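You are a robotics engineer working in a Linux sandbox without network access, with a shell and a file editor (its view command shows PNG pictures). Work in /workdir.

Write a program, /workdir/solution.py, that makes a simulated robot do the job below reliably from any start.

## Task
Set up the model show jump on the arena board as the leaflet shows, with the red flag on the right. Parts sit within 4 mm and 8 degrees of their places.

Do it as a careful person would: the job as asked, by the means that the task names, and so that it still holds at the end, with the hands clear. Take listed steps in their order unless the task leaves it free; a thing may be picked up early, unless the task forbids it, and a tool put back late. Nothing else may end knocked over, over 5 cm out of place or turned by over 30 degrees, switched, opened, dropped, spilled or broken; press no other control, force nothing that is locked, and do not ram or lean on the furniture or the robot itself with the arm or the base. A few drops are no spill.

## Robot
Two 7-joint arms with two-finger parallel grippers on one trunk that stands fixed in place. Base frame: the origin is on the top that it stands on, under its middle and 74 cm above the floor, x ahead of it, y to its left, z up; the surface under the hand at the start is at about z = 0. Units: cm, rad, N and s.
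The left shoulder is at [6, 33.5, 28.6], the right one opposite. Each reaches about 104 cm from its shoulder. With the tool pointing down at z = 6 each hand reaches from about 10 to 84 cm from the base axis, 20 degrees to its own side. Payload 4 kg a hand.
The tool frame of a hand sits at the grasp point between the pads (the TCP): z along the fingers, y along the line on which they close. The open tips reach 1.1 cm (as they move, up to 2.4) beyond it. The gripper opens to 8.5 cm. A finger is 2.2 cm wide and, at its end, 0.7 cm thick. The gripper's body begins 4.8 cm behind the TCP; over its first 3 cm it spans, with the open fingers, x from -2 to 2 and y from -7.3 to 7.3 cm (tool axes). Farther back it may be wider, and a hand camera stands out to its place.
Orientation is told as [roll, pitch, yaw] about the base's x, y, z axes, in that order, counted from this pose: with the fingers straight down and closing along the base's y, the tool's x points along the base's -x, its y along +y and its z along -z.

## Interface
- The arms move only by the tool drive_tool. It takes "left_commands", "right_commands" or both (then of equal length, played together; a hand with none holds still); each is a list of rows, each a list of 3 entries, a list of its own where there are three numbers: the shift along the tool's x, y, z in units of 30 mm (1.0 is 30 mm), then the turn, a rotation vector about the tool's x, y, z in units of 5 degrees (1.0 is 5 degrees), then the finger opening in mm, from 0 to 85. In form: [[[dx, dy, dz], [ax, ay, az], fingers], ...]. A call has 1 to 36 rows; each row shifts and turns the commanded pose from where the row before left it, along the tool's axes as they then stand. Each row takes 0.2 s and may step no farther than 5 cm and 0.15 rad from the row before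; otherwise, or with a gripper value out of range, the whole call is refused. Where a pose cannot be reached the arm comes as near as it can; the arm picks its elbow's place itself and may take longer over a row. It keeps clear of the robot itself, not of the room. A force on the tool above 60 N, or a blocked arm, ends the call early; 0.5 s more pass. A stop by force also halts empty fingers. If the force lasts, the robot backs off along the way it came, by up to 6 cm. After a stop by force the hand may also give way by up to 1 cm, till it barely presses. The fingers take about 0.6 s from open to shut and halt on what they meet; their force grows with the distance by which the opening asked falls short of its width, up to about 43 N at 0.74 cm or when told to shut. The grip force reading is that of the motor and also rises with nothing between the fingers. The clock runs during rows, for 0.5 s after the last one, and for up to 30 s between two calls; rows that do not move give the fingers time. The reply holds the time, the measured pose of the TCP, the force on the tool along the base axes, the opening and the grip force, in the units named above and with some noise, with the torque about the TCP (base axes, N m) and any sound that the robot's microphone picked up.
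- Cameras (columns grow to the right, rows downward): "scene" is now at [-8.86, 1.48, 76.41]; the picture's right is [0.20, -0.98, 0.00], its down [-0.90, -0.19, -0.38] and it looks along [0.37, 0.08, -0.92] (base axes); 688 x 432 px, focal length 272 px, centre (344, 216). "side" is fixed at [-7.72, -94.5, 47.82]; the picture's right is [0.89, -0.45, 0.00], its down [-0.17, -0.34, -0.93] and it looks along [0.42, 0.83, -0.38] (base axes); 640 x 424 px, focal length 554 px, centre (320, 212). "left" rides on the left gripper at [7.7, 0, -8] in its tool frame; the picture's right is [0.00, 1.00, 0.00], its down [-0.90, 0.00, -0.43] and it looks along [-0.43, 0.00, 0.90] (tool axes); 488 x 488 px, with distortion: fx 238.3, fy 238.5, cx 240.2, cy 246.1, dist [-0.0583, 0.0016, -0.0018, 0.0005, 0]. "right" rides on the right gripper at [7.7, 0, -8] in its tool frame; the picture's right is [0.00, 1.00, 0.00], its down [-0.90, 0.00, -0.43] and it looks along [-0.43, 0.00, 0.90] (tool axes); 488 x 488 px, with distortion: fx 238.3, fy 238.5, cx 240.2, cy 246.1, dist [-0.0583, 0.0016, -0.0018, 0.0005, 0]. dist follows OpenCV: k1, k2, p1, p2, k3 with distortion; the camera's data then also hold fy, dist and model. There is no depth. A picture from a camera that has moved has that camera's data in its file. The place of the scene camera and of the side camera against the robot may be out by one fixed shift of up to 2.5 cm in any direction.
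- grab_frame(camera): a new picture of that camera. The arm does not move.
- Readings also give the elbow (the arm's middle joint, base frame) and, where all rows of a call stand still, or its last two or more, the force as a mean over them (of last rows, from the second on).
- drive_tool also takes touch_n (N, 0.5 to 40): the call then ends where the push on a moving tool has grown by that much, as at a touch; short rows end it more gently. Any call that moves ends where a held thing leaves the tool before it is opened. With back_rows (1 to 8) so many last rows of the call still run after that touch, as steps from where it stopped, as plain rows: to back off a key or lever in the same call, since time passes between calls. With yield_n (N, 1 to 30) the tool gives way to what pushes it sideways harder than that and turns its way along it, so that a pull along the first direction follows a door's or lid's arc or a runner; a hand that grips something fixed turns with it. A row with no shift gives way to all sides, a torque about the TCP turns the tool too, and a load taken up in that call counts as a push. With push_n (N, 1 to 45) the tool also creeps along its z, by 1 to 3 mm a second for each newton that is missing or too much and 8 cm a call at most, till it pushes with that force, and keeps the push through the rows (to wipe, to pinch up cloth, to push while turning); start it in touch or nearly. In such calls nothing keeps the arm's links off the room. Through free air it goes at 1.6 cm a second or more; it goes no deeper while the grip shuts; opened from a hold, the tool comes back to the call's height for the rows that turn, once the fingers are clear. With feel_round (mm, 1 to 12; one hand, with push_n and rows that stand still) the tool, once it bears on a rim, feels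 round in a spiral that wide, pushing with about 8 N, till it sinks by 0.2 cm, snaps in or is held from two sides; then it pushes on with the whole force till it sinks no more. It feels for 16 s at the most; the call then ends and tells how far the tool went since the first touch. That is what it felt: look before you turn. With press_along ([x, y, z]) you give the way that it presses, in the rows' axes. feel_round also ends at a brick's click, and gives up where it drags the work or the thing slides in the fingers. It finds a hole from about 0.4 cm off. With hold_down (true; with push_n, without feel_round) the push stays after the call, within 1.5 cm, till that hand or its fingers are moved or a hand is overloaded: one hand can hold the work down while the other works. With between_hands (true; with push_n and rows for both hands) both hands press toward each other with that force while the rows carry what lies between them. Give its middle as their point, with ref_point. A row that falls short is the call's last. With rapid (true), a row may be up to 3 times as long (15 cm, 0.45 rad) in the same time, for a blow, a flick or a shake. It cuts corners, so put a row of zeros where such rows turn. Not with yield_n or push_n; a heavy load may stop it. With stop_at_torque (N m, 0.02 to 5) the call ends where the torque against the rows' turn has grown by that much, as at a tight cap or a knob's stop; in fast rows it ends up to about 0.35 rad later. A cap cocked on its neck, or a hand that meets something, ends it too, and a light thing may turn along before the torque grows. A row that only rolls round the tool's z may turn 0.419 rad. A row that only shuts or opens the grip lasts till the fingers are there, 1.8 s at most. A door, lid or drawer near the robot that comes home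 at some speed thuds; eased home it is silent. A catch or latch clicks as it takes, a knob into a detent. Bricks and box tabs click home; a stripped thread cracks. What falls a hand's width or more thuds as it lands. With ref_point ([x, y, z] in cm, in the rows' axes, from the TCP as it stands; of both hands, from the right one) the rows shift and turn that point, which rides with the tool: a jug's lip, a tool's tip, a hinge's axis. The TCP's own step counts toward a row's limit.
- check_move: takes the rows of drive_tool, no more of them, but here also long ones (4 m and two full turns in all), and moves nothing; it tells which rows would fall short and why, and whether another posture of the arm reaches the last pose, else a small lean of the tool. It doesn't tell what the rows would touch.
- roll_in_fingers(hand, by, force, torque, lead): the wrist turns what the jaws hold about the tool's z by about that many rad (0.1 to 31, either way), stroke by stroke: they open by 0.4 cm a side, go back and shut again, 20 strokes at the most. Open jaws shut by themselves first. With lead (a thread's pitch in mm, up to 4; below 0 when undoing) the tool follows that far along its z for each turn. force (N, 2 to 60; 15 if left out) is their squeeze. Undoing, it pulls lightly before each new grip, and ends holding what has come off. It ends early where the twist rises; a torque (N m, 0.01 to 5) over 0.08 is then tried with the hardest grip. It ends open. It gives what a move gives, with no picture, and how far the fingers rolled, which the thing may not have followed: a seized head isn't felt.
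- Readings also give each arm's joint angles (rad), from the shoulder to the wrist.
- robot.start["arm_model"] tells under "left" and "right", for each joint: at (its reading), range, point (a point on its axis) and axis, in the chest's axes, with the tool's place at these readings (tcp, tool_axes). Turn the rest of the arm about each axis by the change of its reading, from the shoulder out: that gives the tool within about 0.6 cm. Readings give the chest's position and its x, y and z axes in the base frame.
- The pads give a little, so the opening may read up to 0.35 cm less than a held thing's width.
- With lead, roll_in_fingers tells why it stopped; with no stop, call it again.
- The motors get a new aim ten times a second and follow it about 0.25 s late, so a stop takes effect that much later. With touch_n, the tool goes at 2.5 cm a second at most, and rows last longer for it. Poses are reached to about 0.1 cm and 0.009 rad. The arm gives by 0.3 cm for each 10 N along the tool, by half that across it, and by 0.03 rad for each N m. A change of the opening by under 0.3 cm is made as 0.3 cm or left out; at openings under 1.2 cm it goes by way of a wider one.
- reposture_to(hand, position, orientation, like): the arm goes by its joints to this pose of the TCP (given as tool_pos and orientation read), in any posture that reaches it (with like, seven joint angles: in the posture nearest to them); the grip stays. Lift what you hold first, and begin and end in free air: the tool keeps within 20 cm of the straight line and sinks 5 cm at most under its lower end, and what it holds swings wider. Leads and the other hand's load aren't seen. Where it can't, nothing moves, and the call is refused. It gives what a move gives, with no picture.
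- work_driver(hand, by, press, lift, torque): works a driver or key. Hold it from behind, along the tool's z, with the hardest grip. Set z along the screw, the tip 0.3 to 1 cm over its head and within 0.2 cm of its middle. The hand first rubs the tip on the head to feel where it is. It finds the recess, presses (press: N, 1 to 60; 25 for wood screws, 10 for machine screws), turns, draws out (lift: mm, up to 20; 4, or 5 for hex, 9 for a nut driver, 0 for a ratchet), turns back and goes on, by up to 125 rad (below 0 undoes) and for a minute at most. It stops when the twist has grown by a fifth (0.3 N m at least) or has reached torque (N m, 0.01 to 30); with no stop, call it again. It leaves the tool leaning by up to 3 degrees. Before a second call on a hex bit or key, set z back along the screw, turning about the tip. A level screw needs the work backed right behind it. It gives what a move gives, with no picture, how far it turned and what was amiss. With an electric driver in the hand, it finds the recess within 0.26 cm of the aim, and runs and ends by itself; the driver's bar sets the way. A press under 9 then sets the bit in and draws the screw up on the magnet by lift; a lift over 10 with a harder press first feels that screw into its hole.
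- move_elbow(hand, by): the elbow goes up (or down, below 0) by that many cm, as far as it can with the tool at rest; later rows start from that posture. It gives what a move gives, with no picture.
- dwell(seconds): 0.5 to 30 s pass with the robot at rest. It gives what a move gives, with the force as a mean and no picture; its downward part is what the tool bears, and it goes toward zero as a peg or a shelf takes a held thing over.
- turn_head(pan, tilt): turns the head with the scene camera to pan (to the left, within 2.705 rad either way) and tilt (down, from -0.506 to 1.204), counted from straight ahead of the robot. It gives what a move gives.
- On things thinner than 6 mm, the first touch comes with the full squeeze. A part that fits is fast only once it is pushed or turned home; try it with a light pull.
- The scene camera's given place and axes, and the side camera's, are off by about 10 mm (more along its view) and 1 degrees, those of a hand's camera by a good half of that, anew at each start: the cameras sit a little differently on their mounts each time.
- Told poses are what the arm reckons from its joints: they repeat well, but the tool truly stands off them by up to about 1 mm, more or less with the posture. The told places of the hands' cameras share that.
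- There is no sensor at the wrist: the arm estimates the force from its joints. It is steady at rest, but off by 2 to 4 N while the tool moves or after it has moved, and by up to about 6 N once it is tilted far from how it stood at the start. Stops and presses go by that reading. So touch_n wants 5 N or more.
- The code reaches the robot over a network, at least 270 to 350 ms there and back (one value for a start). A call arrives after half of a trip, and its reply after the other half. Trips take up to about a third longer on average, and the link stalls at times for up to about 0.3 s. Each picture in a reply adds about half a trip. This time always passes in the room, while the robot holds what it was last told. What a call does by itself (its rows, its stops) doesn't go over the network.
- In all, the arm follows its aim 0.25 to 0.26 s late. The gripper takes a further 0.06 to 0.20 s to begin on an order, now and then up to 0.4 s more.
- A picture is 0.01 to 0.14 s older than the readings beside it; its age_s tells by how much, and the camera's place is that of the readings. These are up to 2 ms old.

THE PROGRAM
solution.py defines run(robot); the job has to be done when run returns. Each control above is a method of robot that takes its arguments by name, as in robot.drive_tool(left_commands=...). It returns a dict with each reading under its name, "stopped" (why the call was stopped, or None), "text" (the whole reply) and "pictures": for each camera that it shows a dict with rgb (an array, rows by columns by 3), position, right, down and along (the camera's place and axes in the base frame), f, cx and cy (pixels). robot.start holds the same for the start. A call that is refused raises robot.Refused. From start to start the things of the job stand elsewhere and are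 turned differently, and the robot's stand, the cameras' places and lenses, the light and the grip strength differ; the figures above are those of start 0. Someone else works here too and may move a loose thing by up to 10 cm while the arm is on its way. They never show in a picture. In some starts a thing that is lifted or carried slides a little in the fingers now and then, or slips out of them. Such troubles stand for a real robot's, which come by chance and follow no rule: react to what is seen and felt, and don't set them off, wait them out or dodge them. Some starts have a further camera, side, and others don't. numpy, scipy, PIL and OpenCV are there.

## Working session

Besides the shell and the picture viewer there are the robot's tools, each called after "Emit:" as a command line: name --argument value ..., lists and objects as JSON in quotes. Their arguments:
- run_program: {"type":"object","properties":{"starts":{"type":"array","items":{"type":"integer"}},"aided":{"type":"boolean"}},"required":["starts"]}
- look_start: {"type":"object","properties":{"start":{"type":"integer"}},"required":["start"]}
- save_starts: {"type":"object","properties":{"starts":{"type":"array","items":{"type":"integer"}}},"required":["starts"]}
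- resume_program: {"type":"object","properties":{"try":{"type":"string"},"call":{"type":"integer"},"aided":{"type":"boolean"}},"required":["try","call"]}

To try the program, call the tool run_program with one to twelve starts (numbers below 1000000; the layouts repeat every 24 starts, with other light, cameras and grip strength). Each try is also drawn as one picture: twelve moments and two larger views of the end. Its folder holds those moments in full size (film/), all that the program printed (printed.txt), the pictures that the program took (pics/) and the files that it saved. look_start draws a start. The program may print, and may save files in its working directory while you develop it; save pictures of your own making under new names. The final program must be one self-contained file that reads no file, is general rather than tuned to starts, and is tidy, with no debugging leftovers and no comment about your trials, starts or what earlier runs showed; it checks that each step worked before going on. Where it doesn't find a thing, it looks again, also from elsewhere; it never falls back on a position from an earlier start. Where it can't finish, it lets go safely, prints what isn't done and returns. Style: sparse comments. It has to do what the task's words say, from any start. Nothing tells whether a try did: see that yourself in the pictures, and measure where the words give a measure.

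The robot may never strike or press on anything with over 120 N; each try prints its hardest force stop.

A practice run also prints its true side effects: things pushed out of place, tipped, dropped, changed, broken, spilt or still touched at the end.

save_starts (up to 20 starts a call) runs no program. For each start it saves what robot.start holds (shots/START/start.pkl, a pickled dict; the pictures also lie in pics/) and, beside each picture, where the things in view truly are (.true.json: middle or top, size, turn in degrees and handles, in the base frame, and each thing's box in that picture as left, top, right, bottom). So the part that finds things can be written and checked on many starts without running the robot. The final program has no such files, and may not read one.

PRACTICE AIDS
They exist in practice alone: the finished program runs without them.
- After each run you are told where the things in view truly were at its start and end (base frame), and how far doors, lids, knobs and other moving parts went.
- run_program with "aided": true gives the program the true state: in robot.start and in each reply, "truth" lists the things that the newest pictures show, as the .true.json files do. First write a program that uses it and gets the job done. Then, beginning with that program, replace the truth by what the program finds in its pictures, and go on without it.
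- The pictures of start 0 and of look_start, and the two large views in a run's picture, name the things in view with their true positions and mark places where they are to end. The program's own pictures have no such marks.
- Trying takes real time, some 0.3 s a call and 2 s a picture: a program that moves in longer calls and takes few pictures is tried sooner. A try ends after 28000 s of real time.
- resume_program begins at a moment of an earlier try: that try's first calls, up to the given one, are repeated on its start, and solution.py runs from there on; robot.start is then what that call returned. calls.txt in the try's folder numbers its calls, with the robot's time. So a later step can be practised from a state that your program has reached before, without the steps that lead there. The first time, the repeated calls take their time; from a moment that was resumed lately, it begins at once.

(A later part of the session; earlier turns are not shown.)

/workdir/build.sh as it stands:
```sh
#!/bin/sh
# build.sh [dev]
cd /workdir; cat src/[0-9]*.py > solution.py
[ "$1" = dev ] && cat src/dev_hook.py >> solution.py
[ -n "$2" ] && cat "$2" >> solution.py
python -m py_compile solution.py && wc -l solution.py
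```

View /workdir/runs/029_start1011/film.png

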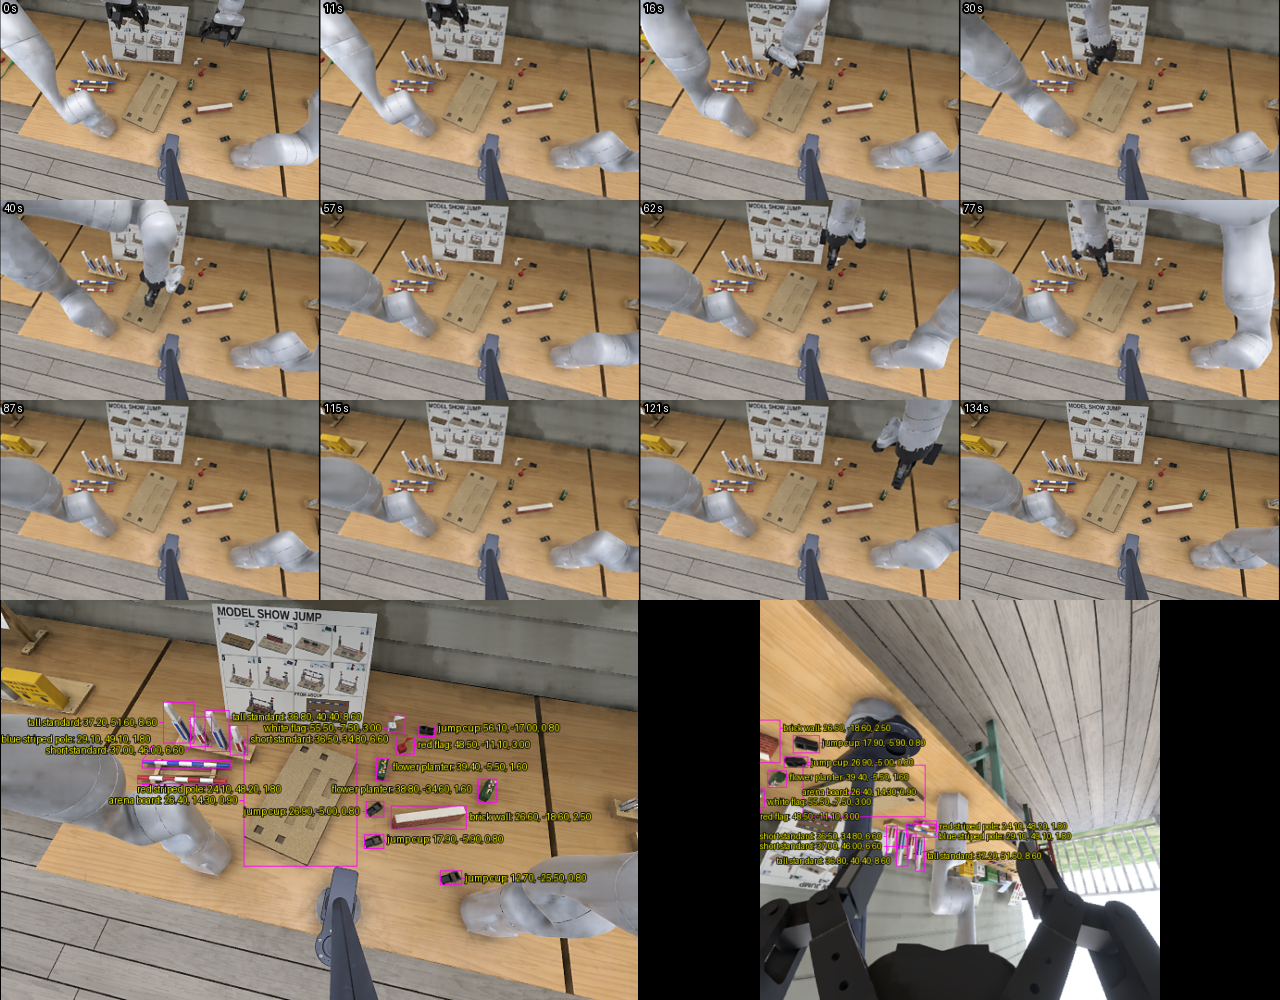

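```bash
cd /workdir && cat src/dev_hook.py src/dev_resume.py snaplib.py; cat src/60_motion.py
```

```text
# ---- development only: records every picture with the program's state, and logs the calls
import pickle, sys, time, traceback
np.set_printoptions(precision=3, suppress=True, linewidth=200)
LOG, SNAP = open('log.txt', 'w'), open('snaps.pkl', 'wb')
STATE = SimpleNamespace(job=None, clock=0.0, calls=0, pics=0, reply=None)
MAX_CLOCK = 2600
def note(*a):
    print('%d/%.0fs' % (STATE.calls, STATE.clock), *a, file=LOG, flush=True)
def brief(T):
    return '%s y%.1f t%.1f' % (T[:3, 3].round(2), np.degrees(heading(T)), np.degrees(np.arccos(min(1, abs(T[2, 2])))))
def snapshot(job):
    w = job.world
    return dict(board=w.board, house=w.house, leaflet=w.leaflet, stands=[(s.c, s.R, s.h) for s in w.stands], unseen=w.unseen,
                loose=[(t.kind.name, t.T, t.error, t.doubt) for t in w.loose], leads=[t.lead for t in w.loose], rough=[t.rough for t in w.loose], filled=[s.name for s in w.slots if s.filled],
                fallen=[k.name for k in w.fallen], scene_mount=job.scene_mount, margin=job.margin, busy=job.busy and job.busy.name,
                arms={a.name: dict(tool=a.tool, aim=a.aim, q=a.q, width=a.width, opening=a.opening, mount=a.mount, hold=a.hold,
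                                   load=a.load and a.load.kind.name) for a in job.arms})
class Recorder:
    def __init__(s, robot):
        s.robot, s.start, s.Refused = robot, robot.start, robot.Refused
    def __getattr__(s, name):
        def call(**kw):
            try:
                r = getattr(s.robot, name)(**kw)
            except s.Refused as e:
                note(name, 'REFUSED', e); raise
            if r.get('clock', 0) > MAX_CLOCK: raise SystemExit('dev cap')
            STATE.calls += 1; STATE.clock = r.get('clock', STATE.clock)
            where = [f.name for f in traceback.extract_stack()[-9:-1] if f.name not in ('call', 'drive', 'look', 'wrapped', 'run', 'build', 'plain_run')]
            if name == 'grab_frame':
                pic = dict(r['pictures'][kw['camera']]); pic['rgb'] = cv2.imencode('.png', pic['rgb'])[1]
                pickle.dump(dict(snapshot(STATE.job), where=where, cam=kw['camera'], pic=pic, truth=r.get('truth'), call=STATE.calls), SNAP); SNAP.flush()
                note('PIC', STATE.pics, kw['camera'], '>'.join(where[-3:])); STATE.pics += 1
            elif name != 'turn_head':
                h = kw.get('hand') or ('left' if 'left_commands' in kw else 'right')
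                T = pose(r[h + '_tool_pos'], Rotation.from_euler('xyz', r[h + '_orientation']).as_matrix() @ DOWN)
                a = STATE.job.arms[h == 'right']
                extra = r['text'] if 'feel_round' in kw or (r['stopped'] and 'as much as was asked' not in r['stopped']) or 'short' in r['text'] or 'sound' in r['text'] else ''
                note('   ', name[:5], h[0], '>'.join(where[-2:]), len(kw.get(h + '_commands', [])), brief(T), 'err', (T - a.aim)[:3, 3].round(2), '%.2f' % np.degrees(angle(T, a.aim)),
                     'w', r[h + '_grip_width'], 'F', r[h + '_contact_force'], 'q', np.round(r[h + '_joint angles'], 1), 'TOUCH' if r['stopped'] else '', ' | '.join(l for l in extra.split('\n') if not l.startswith(('left_', 'right_', 'chest', 'head', 'clock')))[:700])
            return r
        return call
def logged(owner, name, tell):
    f = owner[name] if isinstance(owner, dict) else getattr(owner, name)
    def wrapped(*a, **k):
        t = time.process_time(); r = f(*a, **k)
        note(name, tell(r, *a), '(%.1fs)' % (time.process_time() - t)); return r
    owner.__setitem__(name, wrapped) if isinstance(owner, dict) else setattr(owner, name, wrapped)
logged(Job, 'drag_clear', lambda r, j, t: (r, t.kind.name, brief(t.T)))
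logged(Job, 'choose', lambda p, *a: p and (p.thing.kind.name, brief(p.thing.T), p.arm.name, 'w', p.grasp.width, brief(p.grasp.tool), getattr(p.goal, 'name', 'STAGE'), 'cost %.1f' % p.cost))
logged(World, 'observe', lambda r, w, v: ('lack', [k.name for k in w.lacking()], [(t.kind.name, brief(t.T), float(round(t.error, 2)), 'DOUBT' if t.doubt else float(round(t.lead, 2))) for t in w.loose if t.view is v or t.doubt]))
logged(World, 'see_board', lambda T, *a: None if T is None else brief(T))
logged(World, 'see_slot', lambda r, w, v, b, s: (s.name, r))
logged(Job, 'standing_off', lambda r, *a: 'above %.2f beside %.2f' % r)
logged(Job, 'sight_slot', lambda T, j, p: (brief(T), 'off', (place(p.arm.tool @ p.arm.hold, (0, 0, 0)) - place(T @ p.arm.hold, (0, 0, 0))).round(2).tolist()))
logged(globals(), 'see_load', lambda r, v, arm, *a: ('score %.2f' % r[1], 'moved', (r[0] - arm.hold)[:3, 3].round(2).tolist(), np.degrees(rotvec(r[0][:3, :3] @ arm.hold[:3, :3].T)).round(1).tolist()))
logged(globals(), 'fit_mount', lambda r, *a: (r[0][:3, 3], np.degrees(rotvec(r[0][:3, :3])), brief(r[1])))
logged(globals(), 'find_board', lambda T, *a: None if T is None else brief(T))
logged(globals(), 'triangulate', lambda r, views, k, *a: (k.name, brief(r[0]), 'up %.2f' % r[0][2, 2], np.round(r[1].astype(float), 2).tolist(), 'lead %.2f' % r[2]))
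logged(globals(), 'likeness', lambda r, *a: len(r.points))
plain_fit_hold = fit_hold
def fit_hold(view, arm, hold, shapes, blocks):
    r = plain_fit_hold(view, arm, hold, shapes, blocks)
    if len(shapes) == 1: note('grip fit %.2f' % r[1], 'moved', (r[0] - hold)[:3, 3].round(2), np.degrees(rotvec(r[0][:3, :3] @ hold[:3, :3].T)).round(1))
    return r
plain_init, plain_run, plain_print = Job.__init__, run, print
def init(self, robot):
    STATE.job = self; plain_init(self, robot)
Job.__init__ = init
def print(*a, **k):
    if not k: plain_print('%d/%.0fs' % (STATE.calls, STATE.clock), *a, file=LOG, flush=True)
    plain_print(*a, **k)
def run(robot):
    t = time.time()
    pickle.dump({k: v for k, v in robot.start.items() if k != 'pictures'}, SNAP)
    plain_run(Recorder(robot))
    print('sim %.0f s, real %.0f s, %d pictures' % (STATE.clock, time.time() - t, STATE.pics))


# ---- development only: goes on from a recorded state
MAX_CLOCK = 4500
RESUME = ('/workdir/runs/024_start65/snaps.pkl', 113)
def run(robot):
    f = open(RESUME[0], 'rb'); start = pickle.load(f)
    for _ in range(RESUME[1] + 1): sn = pickle.load(f)
    pickle.dump(start, SNAP)
    rec = Recorder(robot); rec.start = dict(start, **{k: v for k, v in robot.start.items() if k != 'pictures'})
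    KINDS = {k.name: k for k in KIT}
    def survey(job):
        w = job.world
        w.board, w.house, w.leaflet, w.unseen = sn['board'], sn['house'], sn['leaflet'], sn['unseen']; w.stands = [Solid(*s) for s in sn['stands']]
        w.loose = [Thing(KINDS[k], T, e, lead=l, rough=r) for (k, T, e, d), l, r in zip(sn['loose'], sn['leads'], sn['rough'])]
        for s in w.slots: s.filled = s.name in sn['filled']
        w.fallen = {KINDS[k] for k in sn['fallen']}; job.scene_mount = sn['scene_mount']; job.margin = sn['margin']
        for a in job.arms:
            d = sn['arms'][a.name]
            for k in ('aim', 'opening', 'mount'): setattr(a, k, d[k])
            job.choose_rest(a)
            if sn['busy'] == a.name: job.busy = a
        job.look_over_all()
    Job.survey = survey
    plain_run(rec)
from truthlib import *
KINDS={k.name:k for k in KIT}
def run_dir(r): return sorted(glob.glob('/workdir/runs/%03d_*'%r))[0] if isinstance(r,int) else r
def load_snaps(r):
    out=[]; f=open(run_dir(r)+'/snaps.pkl','rb'); start=pickle.load(f)
    while True:
        try: out.append(pickle.load(f))
        except Exception: break
    return start,out
class Stub:
    class Refused(Exception): pass
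    def __init__(s,start,sn): s.start=start; s.sn=sn
    def grab_frame(s,camera):
        pic=dict(s.sn['pic']); pic['rgb']=cv2.imdecode(pic['rgb'],-1); return {'pictures':{camera:pic}}
def restore(start,sn,mounts=None):
    job=Job(Stub(start,sn)); w=job.world
    w.board,w.house,w.leaflet,w.unseen=sn['board'],sn['house'],sn['leaflet'],sn['unseen']; w.stands=[Solid(*s) for s in sn['stands']]
    w.loose=[Thing(KINDS[k],T,e) for k,T,e,d in sn['loose']]
    for t,l in zip(w.loose,sn['loose']): t.doubt=l[3]
    for s in w.slots: s.filled=s.name in sn['filled']
    w.fallen={KINDS[k] for k in sn['fallen']}; job.scene_mount=(mounts or sn)['scene_mount']; job.margin=sn['margin']
    for a in job.arms:
        d=sn['arms'][a.name]
        for k in ('tool','aim','q','width','opening','mount','hold'): setattr(a,k,d[k])
        if mounts: a.mount=mounts['arms'][a.name]['mount']
        a.load=d['load'] and Thing(KINDS[d['load']],np.eye(4),0)
        if w.house is not None: job.choose_rest(a)
        if sn['busy']==a.name: job.busy=a
    arm=None if sn['cam']=='scene' else job.arms[sn['cam']=='right']
    return job,arm,job.look(arm)
def truth_of(sn):
    return [(kind_of(t['name']),true_pose(t),t) for t in sn['truth'] or [] if kind_of(t['name']) and 'centre' in t]
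def maps_im(v):
    pal=np.array([(0,0,255),(0,200,0),(255,0,0),(255,255,255),(0,0,0),(90,160,190),(60,120,170)],float)
    c=v.colours[...,:7]; im=(c@pal)/np.maximum(c.sum(2,keepdims=True),1)
    im[~v.clear]=im[~v.clear]*0.5+np.array([100,0,100])*0.5
    return im.astype(np.uint8)
def rgb_im(v): return v.rgb[...,::-1].astype(np.uint8).copy()
def fitsize(im,w,h):
    k=min(w/im.shape[1],h/im.shape[0]); r=cv2.resize(im,None,fx=k,fy=k,interpolation=cv2.INTER_AREA if k<1 else cv2.INTER_CUBIC)[:h,:w]
    o=np.zeros((h,w,3),np.uint8); o[:r.shape[0],:r.shape[1]]=r; return o
def draw(im,v,items,col=(255,255,0)):
    for k,T in items:
        for u in shown_edges(v,k.shape,inv(v.T)@T,None)[1]: im[int(round(u[1])),int(round(u[0]))]=col
    return im


# ---------------------------------------------------------------- moving an arm

SWINGS = np.array([0, 0.4, -0.4, 0.8, -0.8])
OVER_LOW_PARTS, OVER_ALL_PARTS = 8.0, 19.0


def line(A, B, step):
    count = int(max(1, np.ceil(apart(A, B) / step), np.ceil(angle(A, B) / 0.12)))
    return [between(A, B, (i + 1) / count) for i in range(count)]


def swept(solid, poses):
    return join([solid.at(T) for T in poses])


class Space:
    """What an arm keeps clear of: the things on the bench, fixtures with their margins, and on its way a floor."""

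    def __init__(self, kin, things, fixtures, floor):
        self.kin, self.things, self.fixtures, self.floor = kin, things, fixtures, floor
        self.column = fixtures + kin.base.grown(0.8)

    def arm_gap(self, q):
        """The least room that the links have at rows of joint angles, beyond what they should."""
        ends, t = self.kin.bones(q), np.linspace(0, 1, 10)[:, None]
        points = ends[:, :-1, None] * (1 - t) + ends[:, 1:, None] * t
        radii = np.broadcast_to(LINK_RADII[:, None], points.shape[:-1]).ravel()
        tools = self.kin.chain(q)[0]
        upper_arm = (points[:, 0] - tools[:, None, :3, 3]) @ tools[:, :3, :3]
        points = points.reshape(-1, 3)
        return min((self.fixtures.distance(points) - radii).min(), (self.things.distance(points) - radii).min() - 2,
                   (points[:, 2] - radii).min() - 3, HAND_BODY.distance(upper_arm.reshape(-1, 3)).min() - LINK_RADII[0] - 1)

    def arm_fits(self, q, room, slack=0.0):
        return self.kin.room(q).min() >= room and self.arm_gap(q) >= slack

    def postures(self, poses):
        """Joint angles that reach all the poses, for each swing of the elbow that does; the best first."""
        q, room = self.kin.solve(np.tile(poses, (len(SWINGS), 1, 1)), np.repeat(SWINGS, len(poses)))
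        q, room = q.reshape(len(SWINGS), -1, 7), room.reshape(len(SWINGS), -1).min(1)
        costs = 0.5 * np.abs(SWINGS) + 4 * np.maximum(0.4 - room, 0) + 5 * np.maximum(np.abs(q[:, 0, 0]) - 2.1, 0)
        for i in np.argsort(costs):
            if room[i] > 0.12 and np.ptp(q[i], axis=0).max() < 1.6 and self.arm_fits(q[i], 0.12):
                yield q[i], costs[i]

    def joint_line(self, stops, step):
        rows = []
        for a, b in zip(stops, stops[1:]):
            tools = self.kin.chain(np.linspace(a, b, 9))[0]
            count = max(max(apart(A, B) / step, angle(A, B) / 0.125) for A, B in zip(tools, tools[1:]))
            rows.append(np.linspace(a, b, 2 + int(max(8 * count, np.abs(b - a).max() / 0.14)))[1:])
        return np.vstack(rows)

    def route(self, q, start, q_goal, goal, solid, step):
        """A way up, across and down: the poses of each leg, and the joint angles across.

        An arm that is too stretched to rise above the floor climbs on its way.
        """
        rng = np.random.default_rng(0)
        slack = min(0, solid.at(start).gap(self.column, 0), self.arm_gap(q[None])) - 0.1

        def rise(q, T, height, margin):
            lift = height - lowest(solid.at(T))
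            if lift < 0.3:
                return [], q, T
            poses = line(T, shifted(T, lift * Z), step)
            rows, hands = self.kin.follow(q, poses), swept(solid, poses)
            if hands.gap(self.column, 0) >= slack and hands.gap(self.things, 1) >= margin and self.arm_fits(rows, 0.03, slack):
                return poses, rows[-1], poses[-1]

        levels = [(rise(q, start, h, -np.inf), rise(q_goal, goal, h, 0.5)) for h in np.arange(self.floor + 1, 36, 3)]
        ups, downs = ([end for end in ends if end] for ends in zip(*levels))
        ups = ups or [first(rise(q, start, h, -np.inf) for h in np.arange(self.floor, -9, -1.5))]
        levels = [level for level in levels if all(level)]
        for attempt in range(400 if downs else 0):
            if attempt < len(levels):
                (up, a, _), (down, b, _) = levels[attempt]
                stops = [a, b]
            else:
                (up, a, _), (down, b, _) = ups[rng.integers(len(ups))], downs[rng.integers(len(downs))]
                spread = np.array([1, 0.7, 0.7, 1, 1, 1, 2]) * (0.15 + attempt / 600)
                shares = np.sort(rng.uniform(0.1, 0.9, 1 + attempt % 2))
                stops = [a] + [a + t * (b - a) + rng.normal(0, spread) for t in shares] + [b]
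            rows = self.joint_line(stops, step)
            across = self.kin.chain(rows)[0]
            if across[:, 2, 2].max() > max(-0.7, start[2, 2], goal[2, 2]) + 0.1:
                continue
            hands = swept(solid, across)
            lows = hands.corners()[..., 2].reshape(len(across), -1).min(1)
            slope = lowest(solid.at((up or [start])[-1])) + 0.3 * np.linalg.norm((across - across[0])[:, :3, 3], axis=1)
            if ((lows > np.minimum(self.floor, slope)).all() and hands.gap(self.things, 2) >= 2
                    and hands.gap(self.column, 0) >= slack and self.arm_fits(rows, 0.03, slack)):
                across[-1] = down[-1] if down else goal
                return up, list(across), (down[-2::-1] + [goal]) if down else [], rows
        return None


class Arm:
    """One arm: what it was last told, what it reads and what it holds."""

    def __init__(self, robot, name):
        start = robot.start
        self.robot, self.name = robot, name
        self.kin = Kinematics(start['arm_model'][name], pose(start['chest position'], np.array(start['chest axes']).T))
        self.read(start)
        self.aim, self.opening, self.mount = self.tool, min(self.width, 8.5), np.eye(4)
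        self.load = self.hold = self.rest = None
        self.bumps = 0

    def read(self, reply):
        R = Rotation.from_euler('xyz', reply[self.name + '_orientation']).as_matrix() @ DOWN
        self.tool = pose(reply[self.name + '_tool_pos'], R)
        self.q = np.array(reply[self.name + '_joint angles'])
        self.width = reply[self.name + '_grip_width']
        self.force = np.array(reply[self.name + '_contact_force'])

    def body(self):
        return join([self.kin.base, self.kin.links(self.q), hand_solid(self.width).at(self.tool)])

    def carried(self):
        hand = hand_solid(self.width)
        return hand + self.load.kind.solid.at(self.hold) if self.load else hand

    def call(self, control, may_stop=False, **arguments):
        try:
            reply = getattr(self.robot, control)(**arguments)
        except self.robot.Refused as refusal:
            raise Trouble(f'{control} was refused: {refusal}')
        self.read(reply)
        if reply['stopped']:
            self.aim = pose(self.tool[:3, 3], self.aim[:3, :3])
        astray = apart(self.aim, self.tool) > 0.25 or angle(self.aim, self.tool) > rad(0.8)
        self.aim = between(self.aim, self.tool, 1.0 if astray else 0.3)
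        if self.load and self.width < self.opening + 0.25:
            raise Trouble(f'the {self.load.kind.name} slipped out of the fingers')
        if reply['stopped'] and not may_stop:
            self.bumps += 1
            raise (Trouble if self.bumps < 3 else Halt)(f"the {self.name} arm {reply['stopped']}")
        return bool(reply['stopped'])

    def drive(self, poses, **options):
        """Runs rows through the poses; tells whether a touch ended them."""
        for i in range(0, len(poses), 36):
            batch = poses[i:i + 36]
            steps = [inv(A) @ B for A, B in zip([self.aim] + batch, batch)]
            rows = [[(S[:3, 3] / 3).tolist(), (rotvec(S[:3, :3]) / rad(5)).tolist(), float(10 * self.opening)] for S in steps]
            self.aim = batch[-1]
            if self.call('drive_tool', bool(options), **{self.name + '_commands': rows}, **options):
                return True
            if not options and (apart(self.tool, batch[-1]) > 1 or angle(self.tool, batch[-1]) > rad(4)):
                raise Trouble(f'the {self.name} arm fell short')
        return False

    def move(self, T, step=3.0, **options):
        return self.drive(line(self.aim, T, step), **options)

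    def set_fingers(self, opening):
        self.opening = float(np.clip(opening, 0, 8.5))
        self.drive([self.aim] * 3)

    def reposture(self, T, like):
        self.aim = T
        turn = Rotation.from_matrix(T[:3, :3] @ DOWN).as_euler('xyz')
        self.call('reposture_to', hand=self.name, position=T[:3, 3].tolist(), orientation=turn.tolist(), like=like.tolist())

    def travel(self, goal, space, onward=()):
        """Goes to a pose by a clear way, arriving in a posture that can go on to the onward poses."""
        solid, step = self.carried(), 3.2 if self.load else 4.5
        for q, _ in itertools.islice(space.postures(np.array([goal, *onward])), 2):
            way = space.route(self.q, self.aim, q[0], goal, solid, step)
            if way:
                break
        else:
            raise Blocked(f'no clear way for the {self.name} arm')
        up, across, down, rows = way
        poses = up + up[-1:] + across + (across[-1:] if down else []) + down
        ahead = [T for A, B in zip([goal, *onward], onward) for T in line(A, B, 3)]
        tracked = self.kin.follow(self.q, poses + ahead)
        slack = min(0, space.arm_gap(self.q[None])) - 0.1
        room = min(0.1, self.kin.room(self.q[None])[0] - 0.03)
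        if abs(tracked[-1, 2]) < 1.1 and space.arm_fits(tracked, room, slack):
            self.drive(poses)
            return
        self.drive(up)
        for i in list(range(5, len(rows) - 2, 6)) + [len(rows) - 1]:
            self.reposture(across[i], rows[i])
        self.drive(down)
```

View /workdir/runs/029_start1014/film.png

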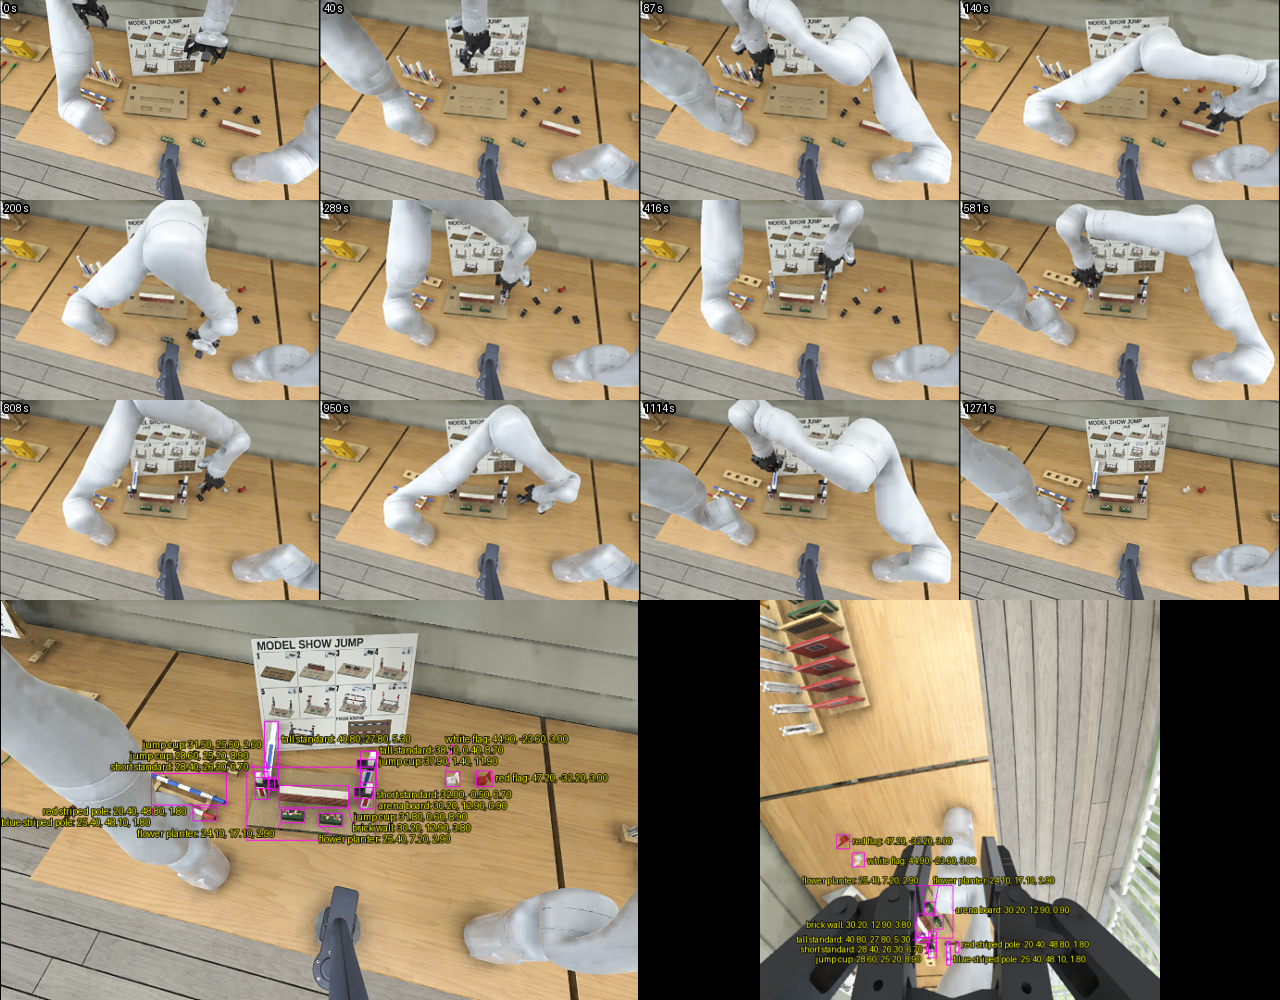

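View /workdir/runs/029_start1021/film.png

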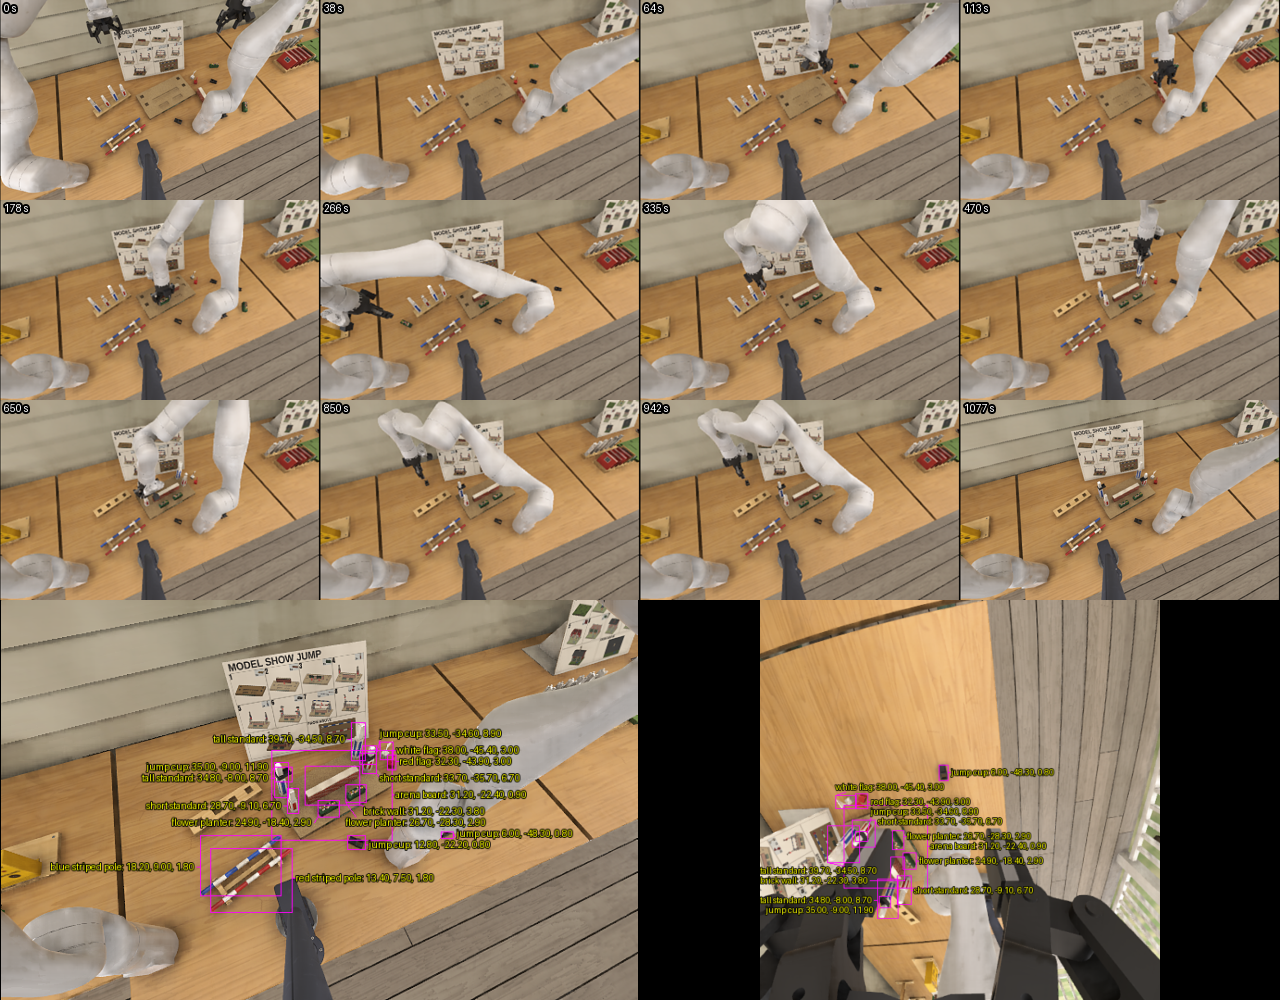

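View /workdir/runs/029_start1023/film.png

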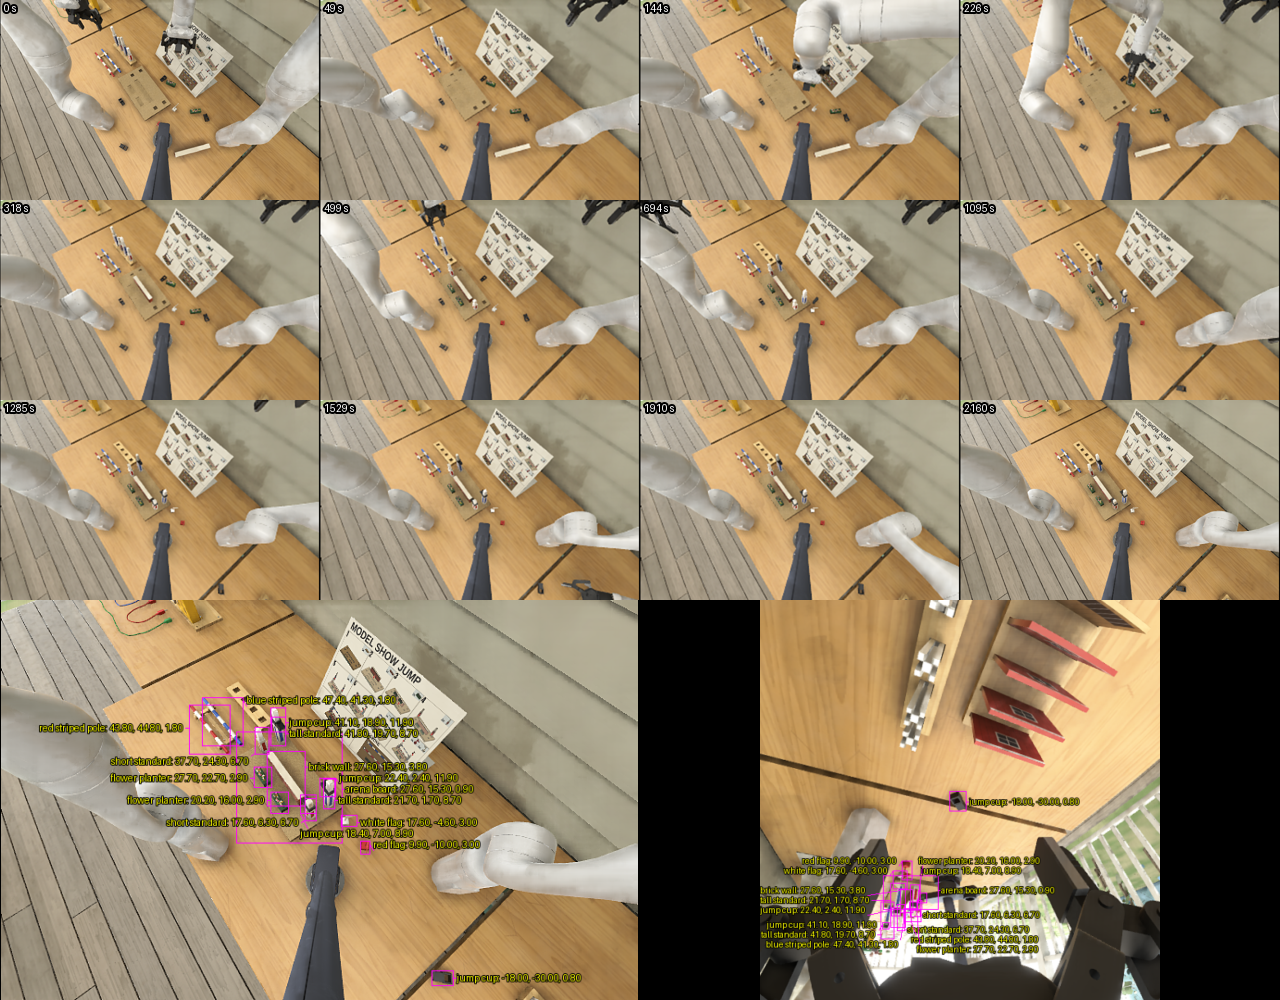

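View /workdir/runs/029_start1026/film.png

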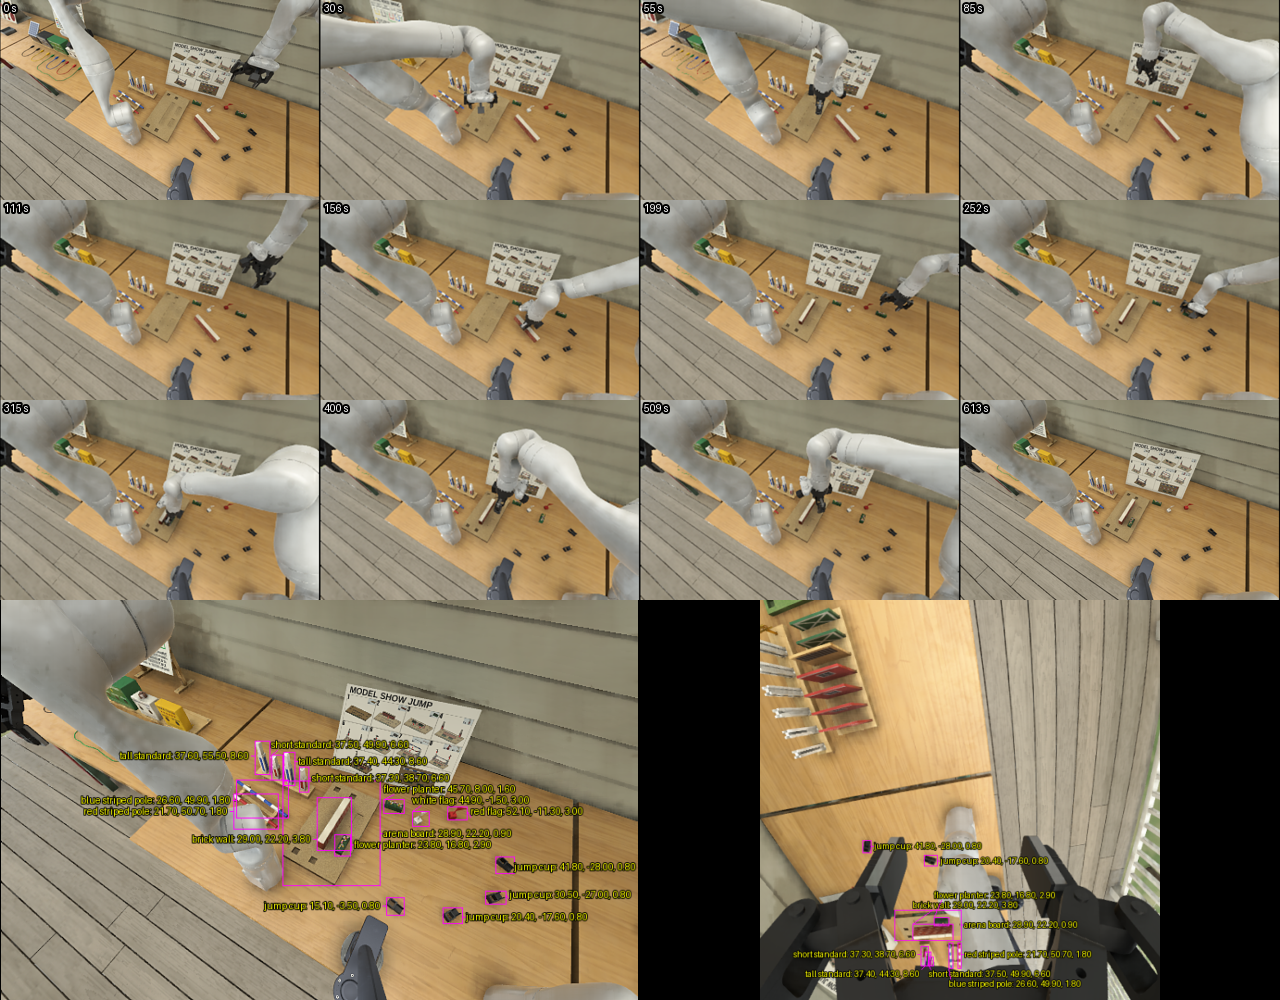

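```bash
cd /workdir && cp solution.py v/sol_029.py && ./build.sh dev
```

```text
2471 solution.py
```

Emit:
run_program --starts '[1011,1014,1021,1023,1026]' --aided true

```text
start 1011: the program ran to its end; ended at 816 s after 326 calls; force stops 0; side effects: none; picture: runs/030_start1011/film.png
truly, at the start (base frame, cm): arena board middle [26.4, 14.3, 0.9], turned -13.0 degrees; short standard middle [37.0, 46.0, 6.6], turned -92.0 degrees; jump cup middle [26.9, -5.0, 0.8], turned 139.0 degrees; short standard middle [36.5, 34.8, 6.6], turned -92.0 degrees; jump cup middle [56.1, -17.0, 0.8], turned -92.0 degrees; red striped pole middle [24.1, 48.2, 1.8], turned -81.0 degrees; tall standard middle [37.2, 51.6, 8.6], turned -92.0 degrees; jump cup middle [17.9, -5.9, 0.8], turned 121.0 degrees; tall standard middle [36.8, 40.4, 8.6], turned -92.0 degrees; jump cup middle [12.7, -25.5, 0.8], turned 118.0 degrees; blue striped pole middle [29.1, 49.1, 1.8], turned -81.0 degrees; brick wall middle [26.6, -18.6, 2.5], turned 110.0 degrees; flower planter middle [38.8, -34.6, 1.6], turned 159.0 degrees; white flag middle [55.5, -7.5, 3.0], turned -74.0 degrees; flower planter middle [39.4, -5.5, 1.6], turned -5.0 degrees; red flag middle [48.5, -11.1, 3.0], turned -55.0 degrees
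truly, at the end (base frame, cm): arena board middle [26.5, 14.4, 0.9], turned -13.0 degrees; short standard middle [13.3, 17.3, 6.7], turned -103.0 degrees; jump cup middle [38.6, 11.7, 8.9], turned 167.0 degrees; short standard middle [39.7, 11.4, 6.7], turned -103.0 degrees; jump cup middle [14.3, 17.1, 8.9], turned -13.0 degrees; red striped pole middle [26.4, 14.4, 9.1], turned 168.0 degrees; tall standard middle [14.6, 23.4, 8.7], turned -13.0 degrees; jump cup middle [39.9, 17.7, 11.9], turned 167.0 degrees; tall standard middle [41.0, 17.5, 8.7], turned 77.0 degrees; jump cup middle [15.7, 23.1, 11.9], turned -13.0 degrees; blue striped pole middle [27.9, 20.4, 12.1], turned -12.0 degrees; brick wall middle [26.5, 14.4, 3.8], turned 168.0 degrees; flower planter middle [20.4, 10.1, 2.9], turned -12.0 degrees; white flag middle [13.7, 23.5, 18.4], turned 167.0 degrees; flower planter middle [30.2, 8.0, 2.9], turned -13.0 degrees; red flag middle [42.0, 17.3, 18.4], turned -13.0 degrees
Trying again: the fingers missed the planter.
The jump is set up.
sim 816 s, real 813 s, 108 pictures

start 1014: the program ran to its end; ended at 1022 s after 385 calls; force stops 0; side effects: none; picture: runs/030_start1014/film.png
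truly, at the start (base frame, cm): arena board middle [30.2, 12.9, 0.9], turned -82.0 degrees; short standard middle [36.6, 50.0, 6.6], turned -95.0 degrees; jump cup middle [38.1, -18.9, 0.8], turned -140.0 degrees; short standard middle [35.6, 38.8, 6.6], turned -95.0 degrees; jump cup middle [35.0, -30.4, 0.8], turned 146.0 degrees; red striped pole middle [20.4, 48.8, 1.8], turned -98.0 degrees; tall standard middle [37.1, 55.5, 8.6], turned -95.0 degrees; jump cup middle [32.1, -39.8, 0.8], turned 18.0 degrees; tall standard middle [36.1, 44.4, 8.6], turned -95.0 degrees; jump cup middle [29.1, -12.9, 0.8], turned 158.0 degrees; blue striped pole middle [25.4, 48.1, 1.8], turned -98.0 degrees; brick wall middle [24.2, -30.4, 2.5], turned -94.0 degrees; flower planter middle [10.7, 2.9, 1.6], turned -95.0 degrees; white flag middle [44.9, -23.6, 3.0], turned -165.0 degrees; flower planter middle [13.2, -11.9, 1.6], turned 79.0 degrees; red flag middle [47.2, -32.2, 3.0], turned -164.0 degrees
truly, at the end (base frame, cm): arena board middle [30.3, 12.9, 0.9], turned -82.0 degrees; short standard middle [28.5, 26.3, 6.7], turned -172.0 degrees; jump cup middle [38.1, 1.3, 11.9], turned 98.0 degrees; short standard middle [32.0, -0.5, 6.7], turned -82.0 degrees; jump cup middle [28.6, 25.2, 8.9], turned -82.0 degrees; red striped pole middle [30.3, 12.8, 9.1], turned -82.0 degrees; tall standard middle [38.2, 0.3, 8.7], turned -82.0 degrees; jump cup middle [34.8, 26.0, 11.9], turned -82.0 degrees; tall standard middle [34.6, 27.1, 8.7], turned 8.0 degrees; jump cup middle [31.9, 0.5, 8.9], turned 98.0 degrees; blue striped pole middle [36.4, 13.7, 12.1], turned -82.0 degrees; brick wall middle [30.3, 12.8, 3.8], turned 97.0 degrees; flower planter middle [24.1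, 17.1, 2.9], turned -82.0 degrees; white flag middle [34.6, 28.0, 18.4], turned 98.0 degrees; flower planter middle [25.5, 7.2, 2.9], turned 98.0 degrees; red flag middle [38.4, -0.6, 18.4], turned -82.0 degrees
Trying again: the planter slipped out of the fingers.
The jump is set up.
sim 1021 s, real 945 s, 124 pictures

start 1021: the program ran to its end; ended at 962 s after 384 calls; force stops 0; side effects: none; picture: runs/030_start1021/film.png
truly, at the start (base frame, cm): arena board middle [31.1, -22.4, 0.9], turned -80.0 degrees; short standard middle [36.4, 12.2, 6.6], turned -72.0 degrees; jump cup middle [12.8, -22.2, 0.8], turned 44.0 degrees; short standard middle [39.9, 1.6, 6.6], turned -72.0 degrees; jump cup middle [18.4, -67.7, 0.8], turned -125.0 degrees; red striped pole middle [13.4, 7.5, 1.8], turned -72.0 degrees; tall standard middle [34.6, 17.5, 8.6], turned -72.0 degrees; jump cup middle [6.0, -48.3, 0.8], turned -93.0 degrees; tall standard middle [38.1, 6.9, 8.6], turned -72.0 degrees; jump cup middle [29.3, -56.1, 0.8], turned -135.0 degrees; blue striped pole middle [18.2, 9.0, 1.8], turned -72.0 degrees; brick wall middle [17.5, -42.6, 2.5], turned 180.0 degrees; flower planter middle [6.2, -63.0, 1.6], turned 144.0 degrees; white flag middle [38.0, -45.4, 3.0], turned -64.0 degrees; flower planter middle [40.8, -63.4, 1.6], turned 74.0 degrees; red flag middle [32.3, -43.9, 3.0], turned 145.0 degrees
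truly, at the end (base frame, cm): arena board middle [31.1, -22.4, 0.9], turned -80.0 degrees; short standard middle [33.4, -35.8, 6.7], turned -80.0 degrees; jump cup middle [35.2, -9.1, 11.9], turned -80.0 degrees; short standard middle [28.9, -9.1, 6.7], turned -170.0 degrees; jump cup middle [29.1, -10.1, 8.9], turned -80.0 degrees; red striped pole middle [31.2, -22.4, 9.1], turned -80.0 degrees; tall standard middle [39.5, -34.7, 8.7], turned -80.0 degrees; jump cup middle [33.2, -34.7, 8.9], turned 100.0 degrees; tall standard middle [35.0, -8.1, 8.7], turned -80.0 degrees; jump cup middle [39.3, -33.6, 11.9], turned 100.0 degrees; blue striped pole middle [37.3, -21.4, 12.1], turned -81.0 degrees; brick wall middle [31.2, -22.4, 3.8], turned -80.0 degrees; flower planter middle [24.9, -18.5, 2.9], turned -80.0 degrees; white flag middle [34.8, -7.1, 18.4], turned 100.0 degrees; flower planter middle [26.5, -28.3, 2.9], turned -80.0 degrees; red flag middle [39.6, -35.6, 18.4], turned -80.0 degrees
Trying again: the fingers missed the planter.
Trying again: the board wasn't where it had been.
Trying again: the board wasn't where it had been.
The jump is set up.
sim 962 s, real 959 s, 127 pictures

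start 1023: the program ran to its end; ended at 1122 s after 412 calls; force stops 0; side effects: none; picture: runs/030_start1023/film.png
truly, at the start (base frame, cm): arena board middle [27.6, 15.3, 0.9], turned -138.0 degrees; short standard middle [57.4, 35.6, 6.6], turned -134.0 degrees; jump cup middle [38.3, 4.1, 0.8], turned 141.0 degrees; short standard middle [49.5, 27.6, 6.6], turned -134.0 degrees; jump cup middle [19.1, 27.0, 0.8], turned -136.0 degrees; red striped pole middle [43.8, 44.8, 1.8], turned -134.0 degrees; tall standard middle [61.3, 39.6, 8.6], turned -134.0 degrees; jump cup middle [-5.9, 19.9, 0.8], turned 71.0 degrees; tall standard middle [53.4, 31.6, 8.6], turned -134.0 degrees; jump cup middle [15.8, -23.2, 0.8], turned 20.0 degrees; blue striped pole middle [47.4, 41.3, 1.8], turned -134.0 degrees; brick wall middle [-3.0, -15.3, 2.5], turned -69.0 degrees; flower planter middle [35.0, -1.0, 1.6], turned -110.0 degrees; white flag middle [19.1, -5.3, 3.0], turned -36.0 degrees; flower planter middle [18.6, -16.9, 1.6], turned -77.0 degrees; red flag middle [7.7, 3.3, 3.0], turned 146.0 degrees
truly, at the end (base frame, cm): arena board middle [27.6, 15.4, 0.9], turned -138.0 degrees; short standard middle [17.5, 6.5, 6.7], turned -138.0 degrees; jump cup middle [41.0, 19.0, 11.9], turned -138.0 degrees; short standard middle [37.7, 24.4, 6.7], turned 42.0 degrees; jump cup middle [36.9, 23.7, 8.9], turned -138.0 degrees; red striped pole middle [27.6, 15.4, 9.1], turned 42.0 degrees; tall standard middle [21.6, 1.8, 8.7], turned 41.0 degrees; jump cup middle [18.3, 7.2, 8.9], turned 42.0 degrees; tall standard middle [41.8, 19.7, 8.7], turned 42.0 degrees; jump cup middle [22.4, 2.5, 11.9], turned 41.0 degrees; blue striped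 pole middle [31.7, 10.7, 12.1], turned 41.0 degrees; brick wall middle [27.6, 15.4, 3.8], turned 42.0 degrees; flower planter middle [27.6, 22.9, 2.9], turned 42.0 degrees; white flag middle [42.6, 20.4, 18.4], turned 42.0 degrees; flower planter middle [20.2, 16.2, 2.9], turned 41.0 degrees; red flag middle [20.9, 1.2, 18.4], turned -139.0 degrees
Trying again: the wall slipped out of the fingers.
Trying again: the fingers missed the planter.
The jump is set up.
sim 1122 s, real 1043 s, 135 pictures

start 1026: the program ran to its end; ended at 1274 s after 489 calls; force stops 0; side effects: none; picture: runs/030_start1026/film.png
truly, at the start (base frame, cm): arena board middle [28.9, 22.2, 0.9], turned -1.0 degrees; short standard middle [37.5, 49.9, 6.6], turned -91.0 degrees; jump cup middle [41.8, -28.0, 0.8], turned -115.0 degrees; short standard middle [37.3, 38.7, 6.6], turned -91.0 degrees; jump cup middle [20.4, -17.6, 0.8], turned -35.0 degrees; red striped pole middle [21.7, 50.7, 1.8], turned -99.0 degrees; tall standard middle [37.6, 55.5, 8.6], turned -91.0 degrees; jump cup middle [15.1, -3.5, 0.8], turned -102.0 degrees; tall standard middle [37.4, 44.3, 8.6], turned -91.0 degrees; jump cup middle [30.5, -27.0, 0.8], turned -45.0 degrees; blue striped pole middle [26.6, 49.9, 1.8], turned -99.0 degrees; brick wall middle [30.5, -2.9, 2.5], turned -119.0 degrees; flower planter middle [50.7, -19.8, 1.6], turned -88.0 degrees; white flag middle [44.9, -1.5, 3.0], turned -37.0 degrees; flower planter middle [45.7, 8.0, 1.6], turned 95.0 degrees; red flag middle [52.1, -11.3, 3.0], turned -60.0 degrees
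truly, at the end (base frame, cm): arena board middle [29.0, 22.1, 0.9], turned -1.0 degrees; short standard middle [15.5, 22.4, 6.7], turned -91.0 degrees; jump cup middle [16.6, 22.4, 8.9], turned -1.0 degrees; short standard middle [42.5, 21.8, 6.7], turned 89.0 degrees; jump cup middle [41.6, 28.1, 11.9], turned 180.0 degrees; red striped pole middle [29.1, 22.1, 9.1], turned 179.0 degrees; tall standard middle [15.7, 28.6, 8.7], turned -1.0 degrees; jump cup middle [41.5, 21.8, 8.9], turned 179.0 degrees; tall standard middle [42.6, 28.1, 8.7], turned 89.0 degrees; jump cup middle [16.8, 28.6, 11.9], turned -1.0 degrees; blue striped pole middle [29.2, 28.3, 12.1], turned 179.0 degrees; brick wall middle [29.0, 22.2, 3.8], turned 179.0 degrees; flower planter middle [23.9, 16.8, 2.9], turned 179.0 degrees; white flag middle [14.8, 28.7, 18.4], turned 179.0 degrees; flower planter middle [33.8, 16.5, 2.9], turned -1.0 degrees; red flag middle [43.6, 28.0, 18.4], turned -1.0 degrees
Trying again: the fingers missed the planter.
Trying again: the board wasn't where it had been.
Trying again: the board wasn't where it had been.
Trying again: the fingers missed the planter.
Trying again: the board wasn't where it had been.
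Trying again: the board wasn't where it had been.
Trying again: the board wasn't where it had been.
The jump is set up.
sim 1274 s, real 1210 s, 157 pictures
```

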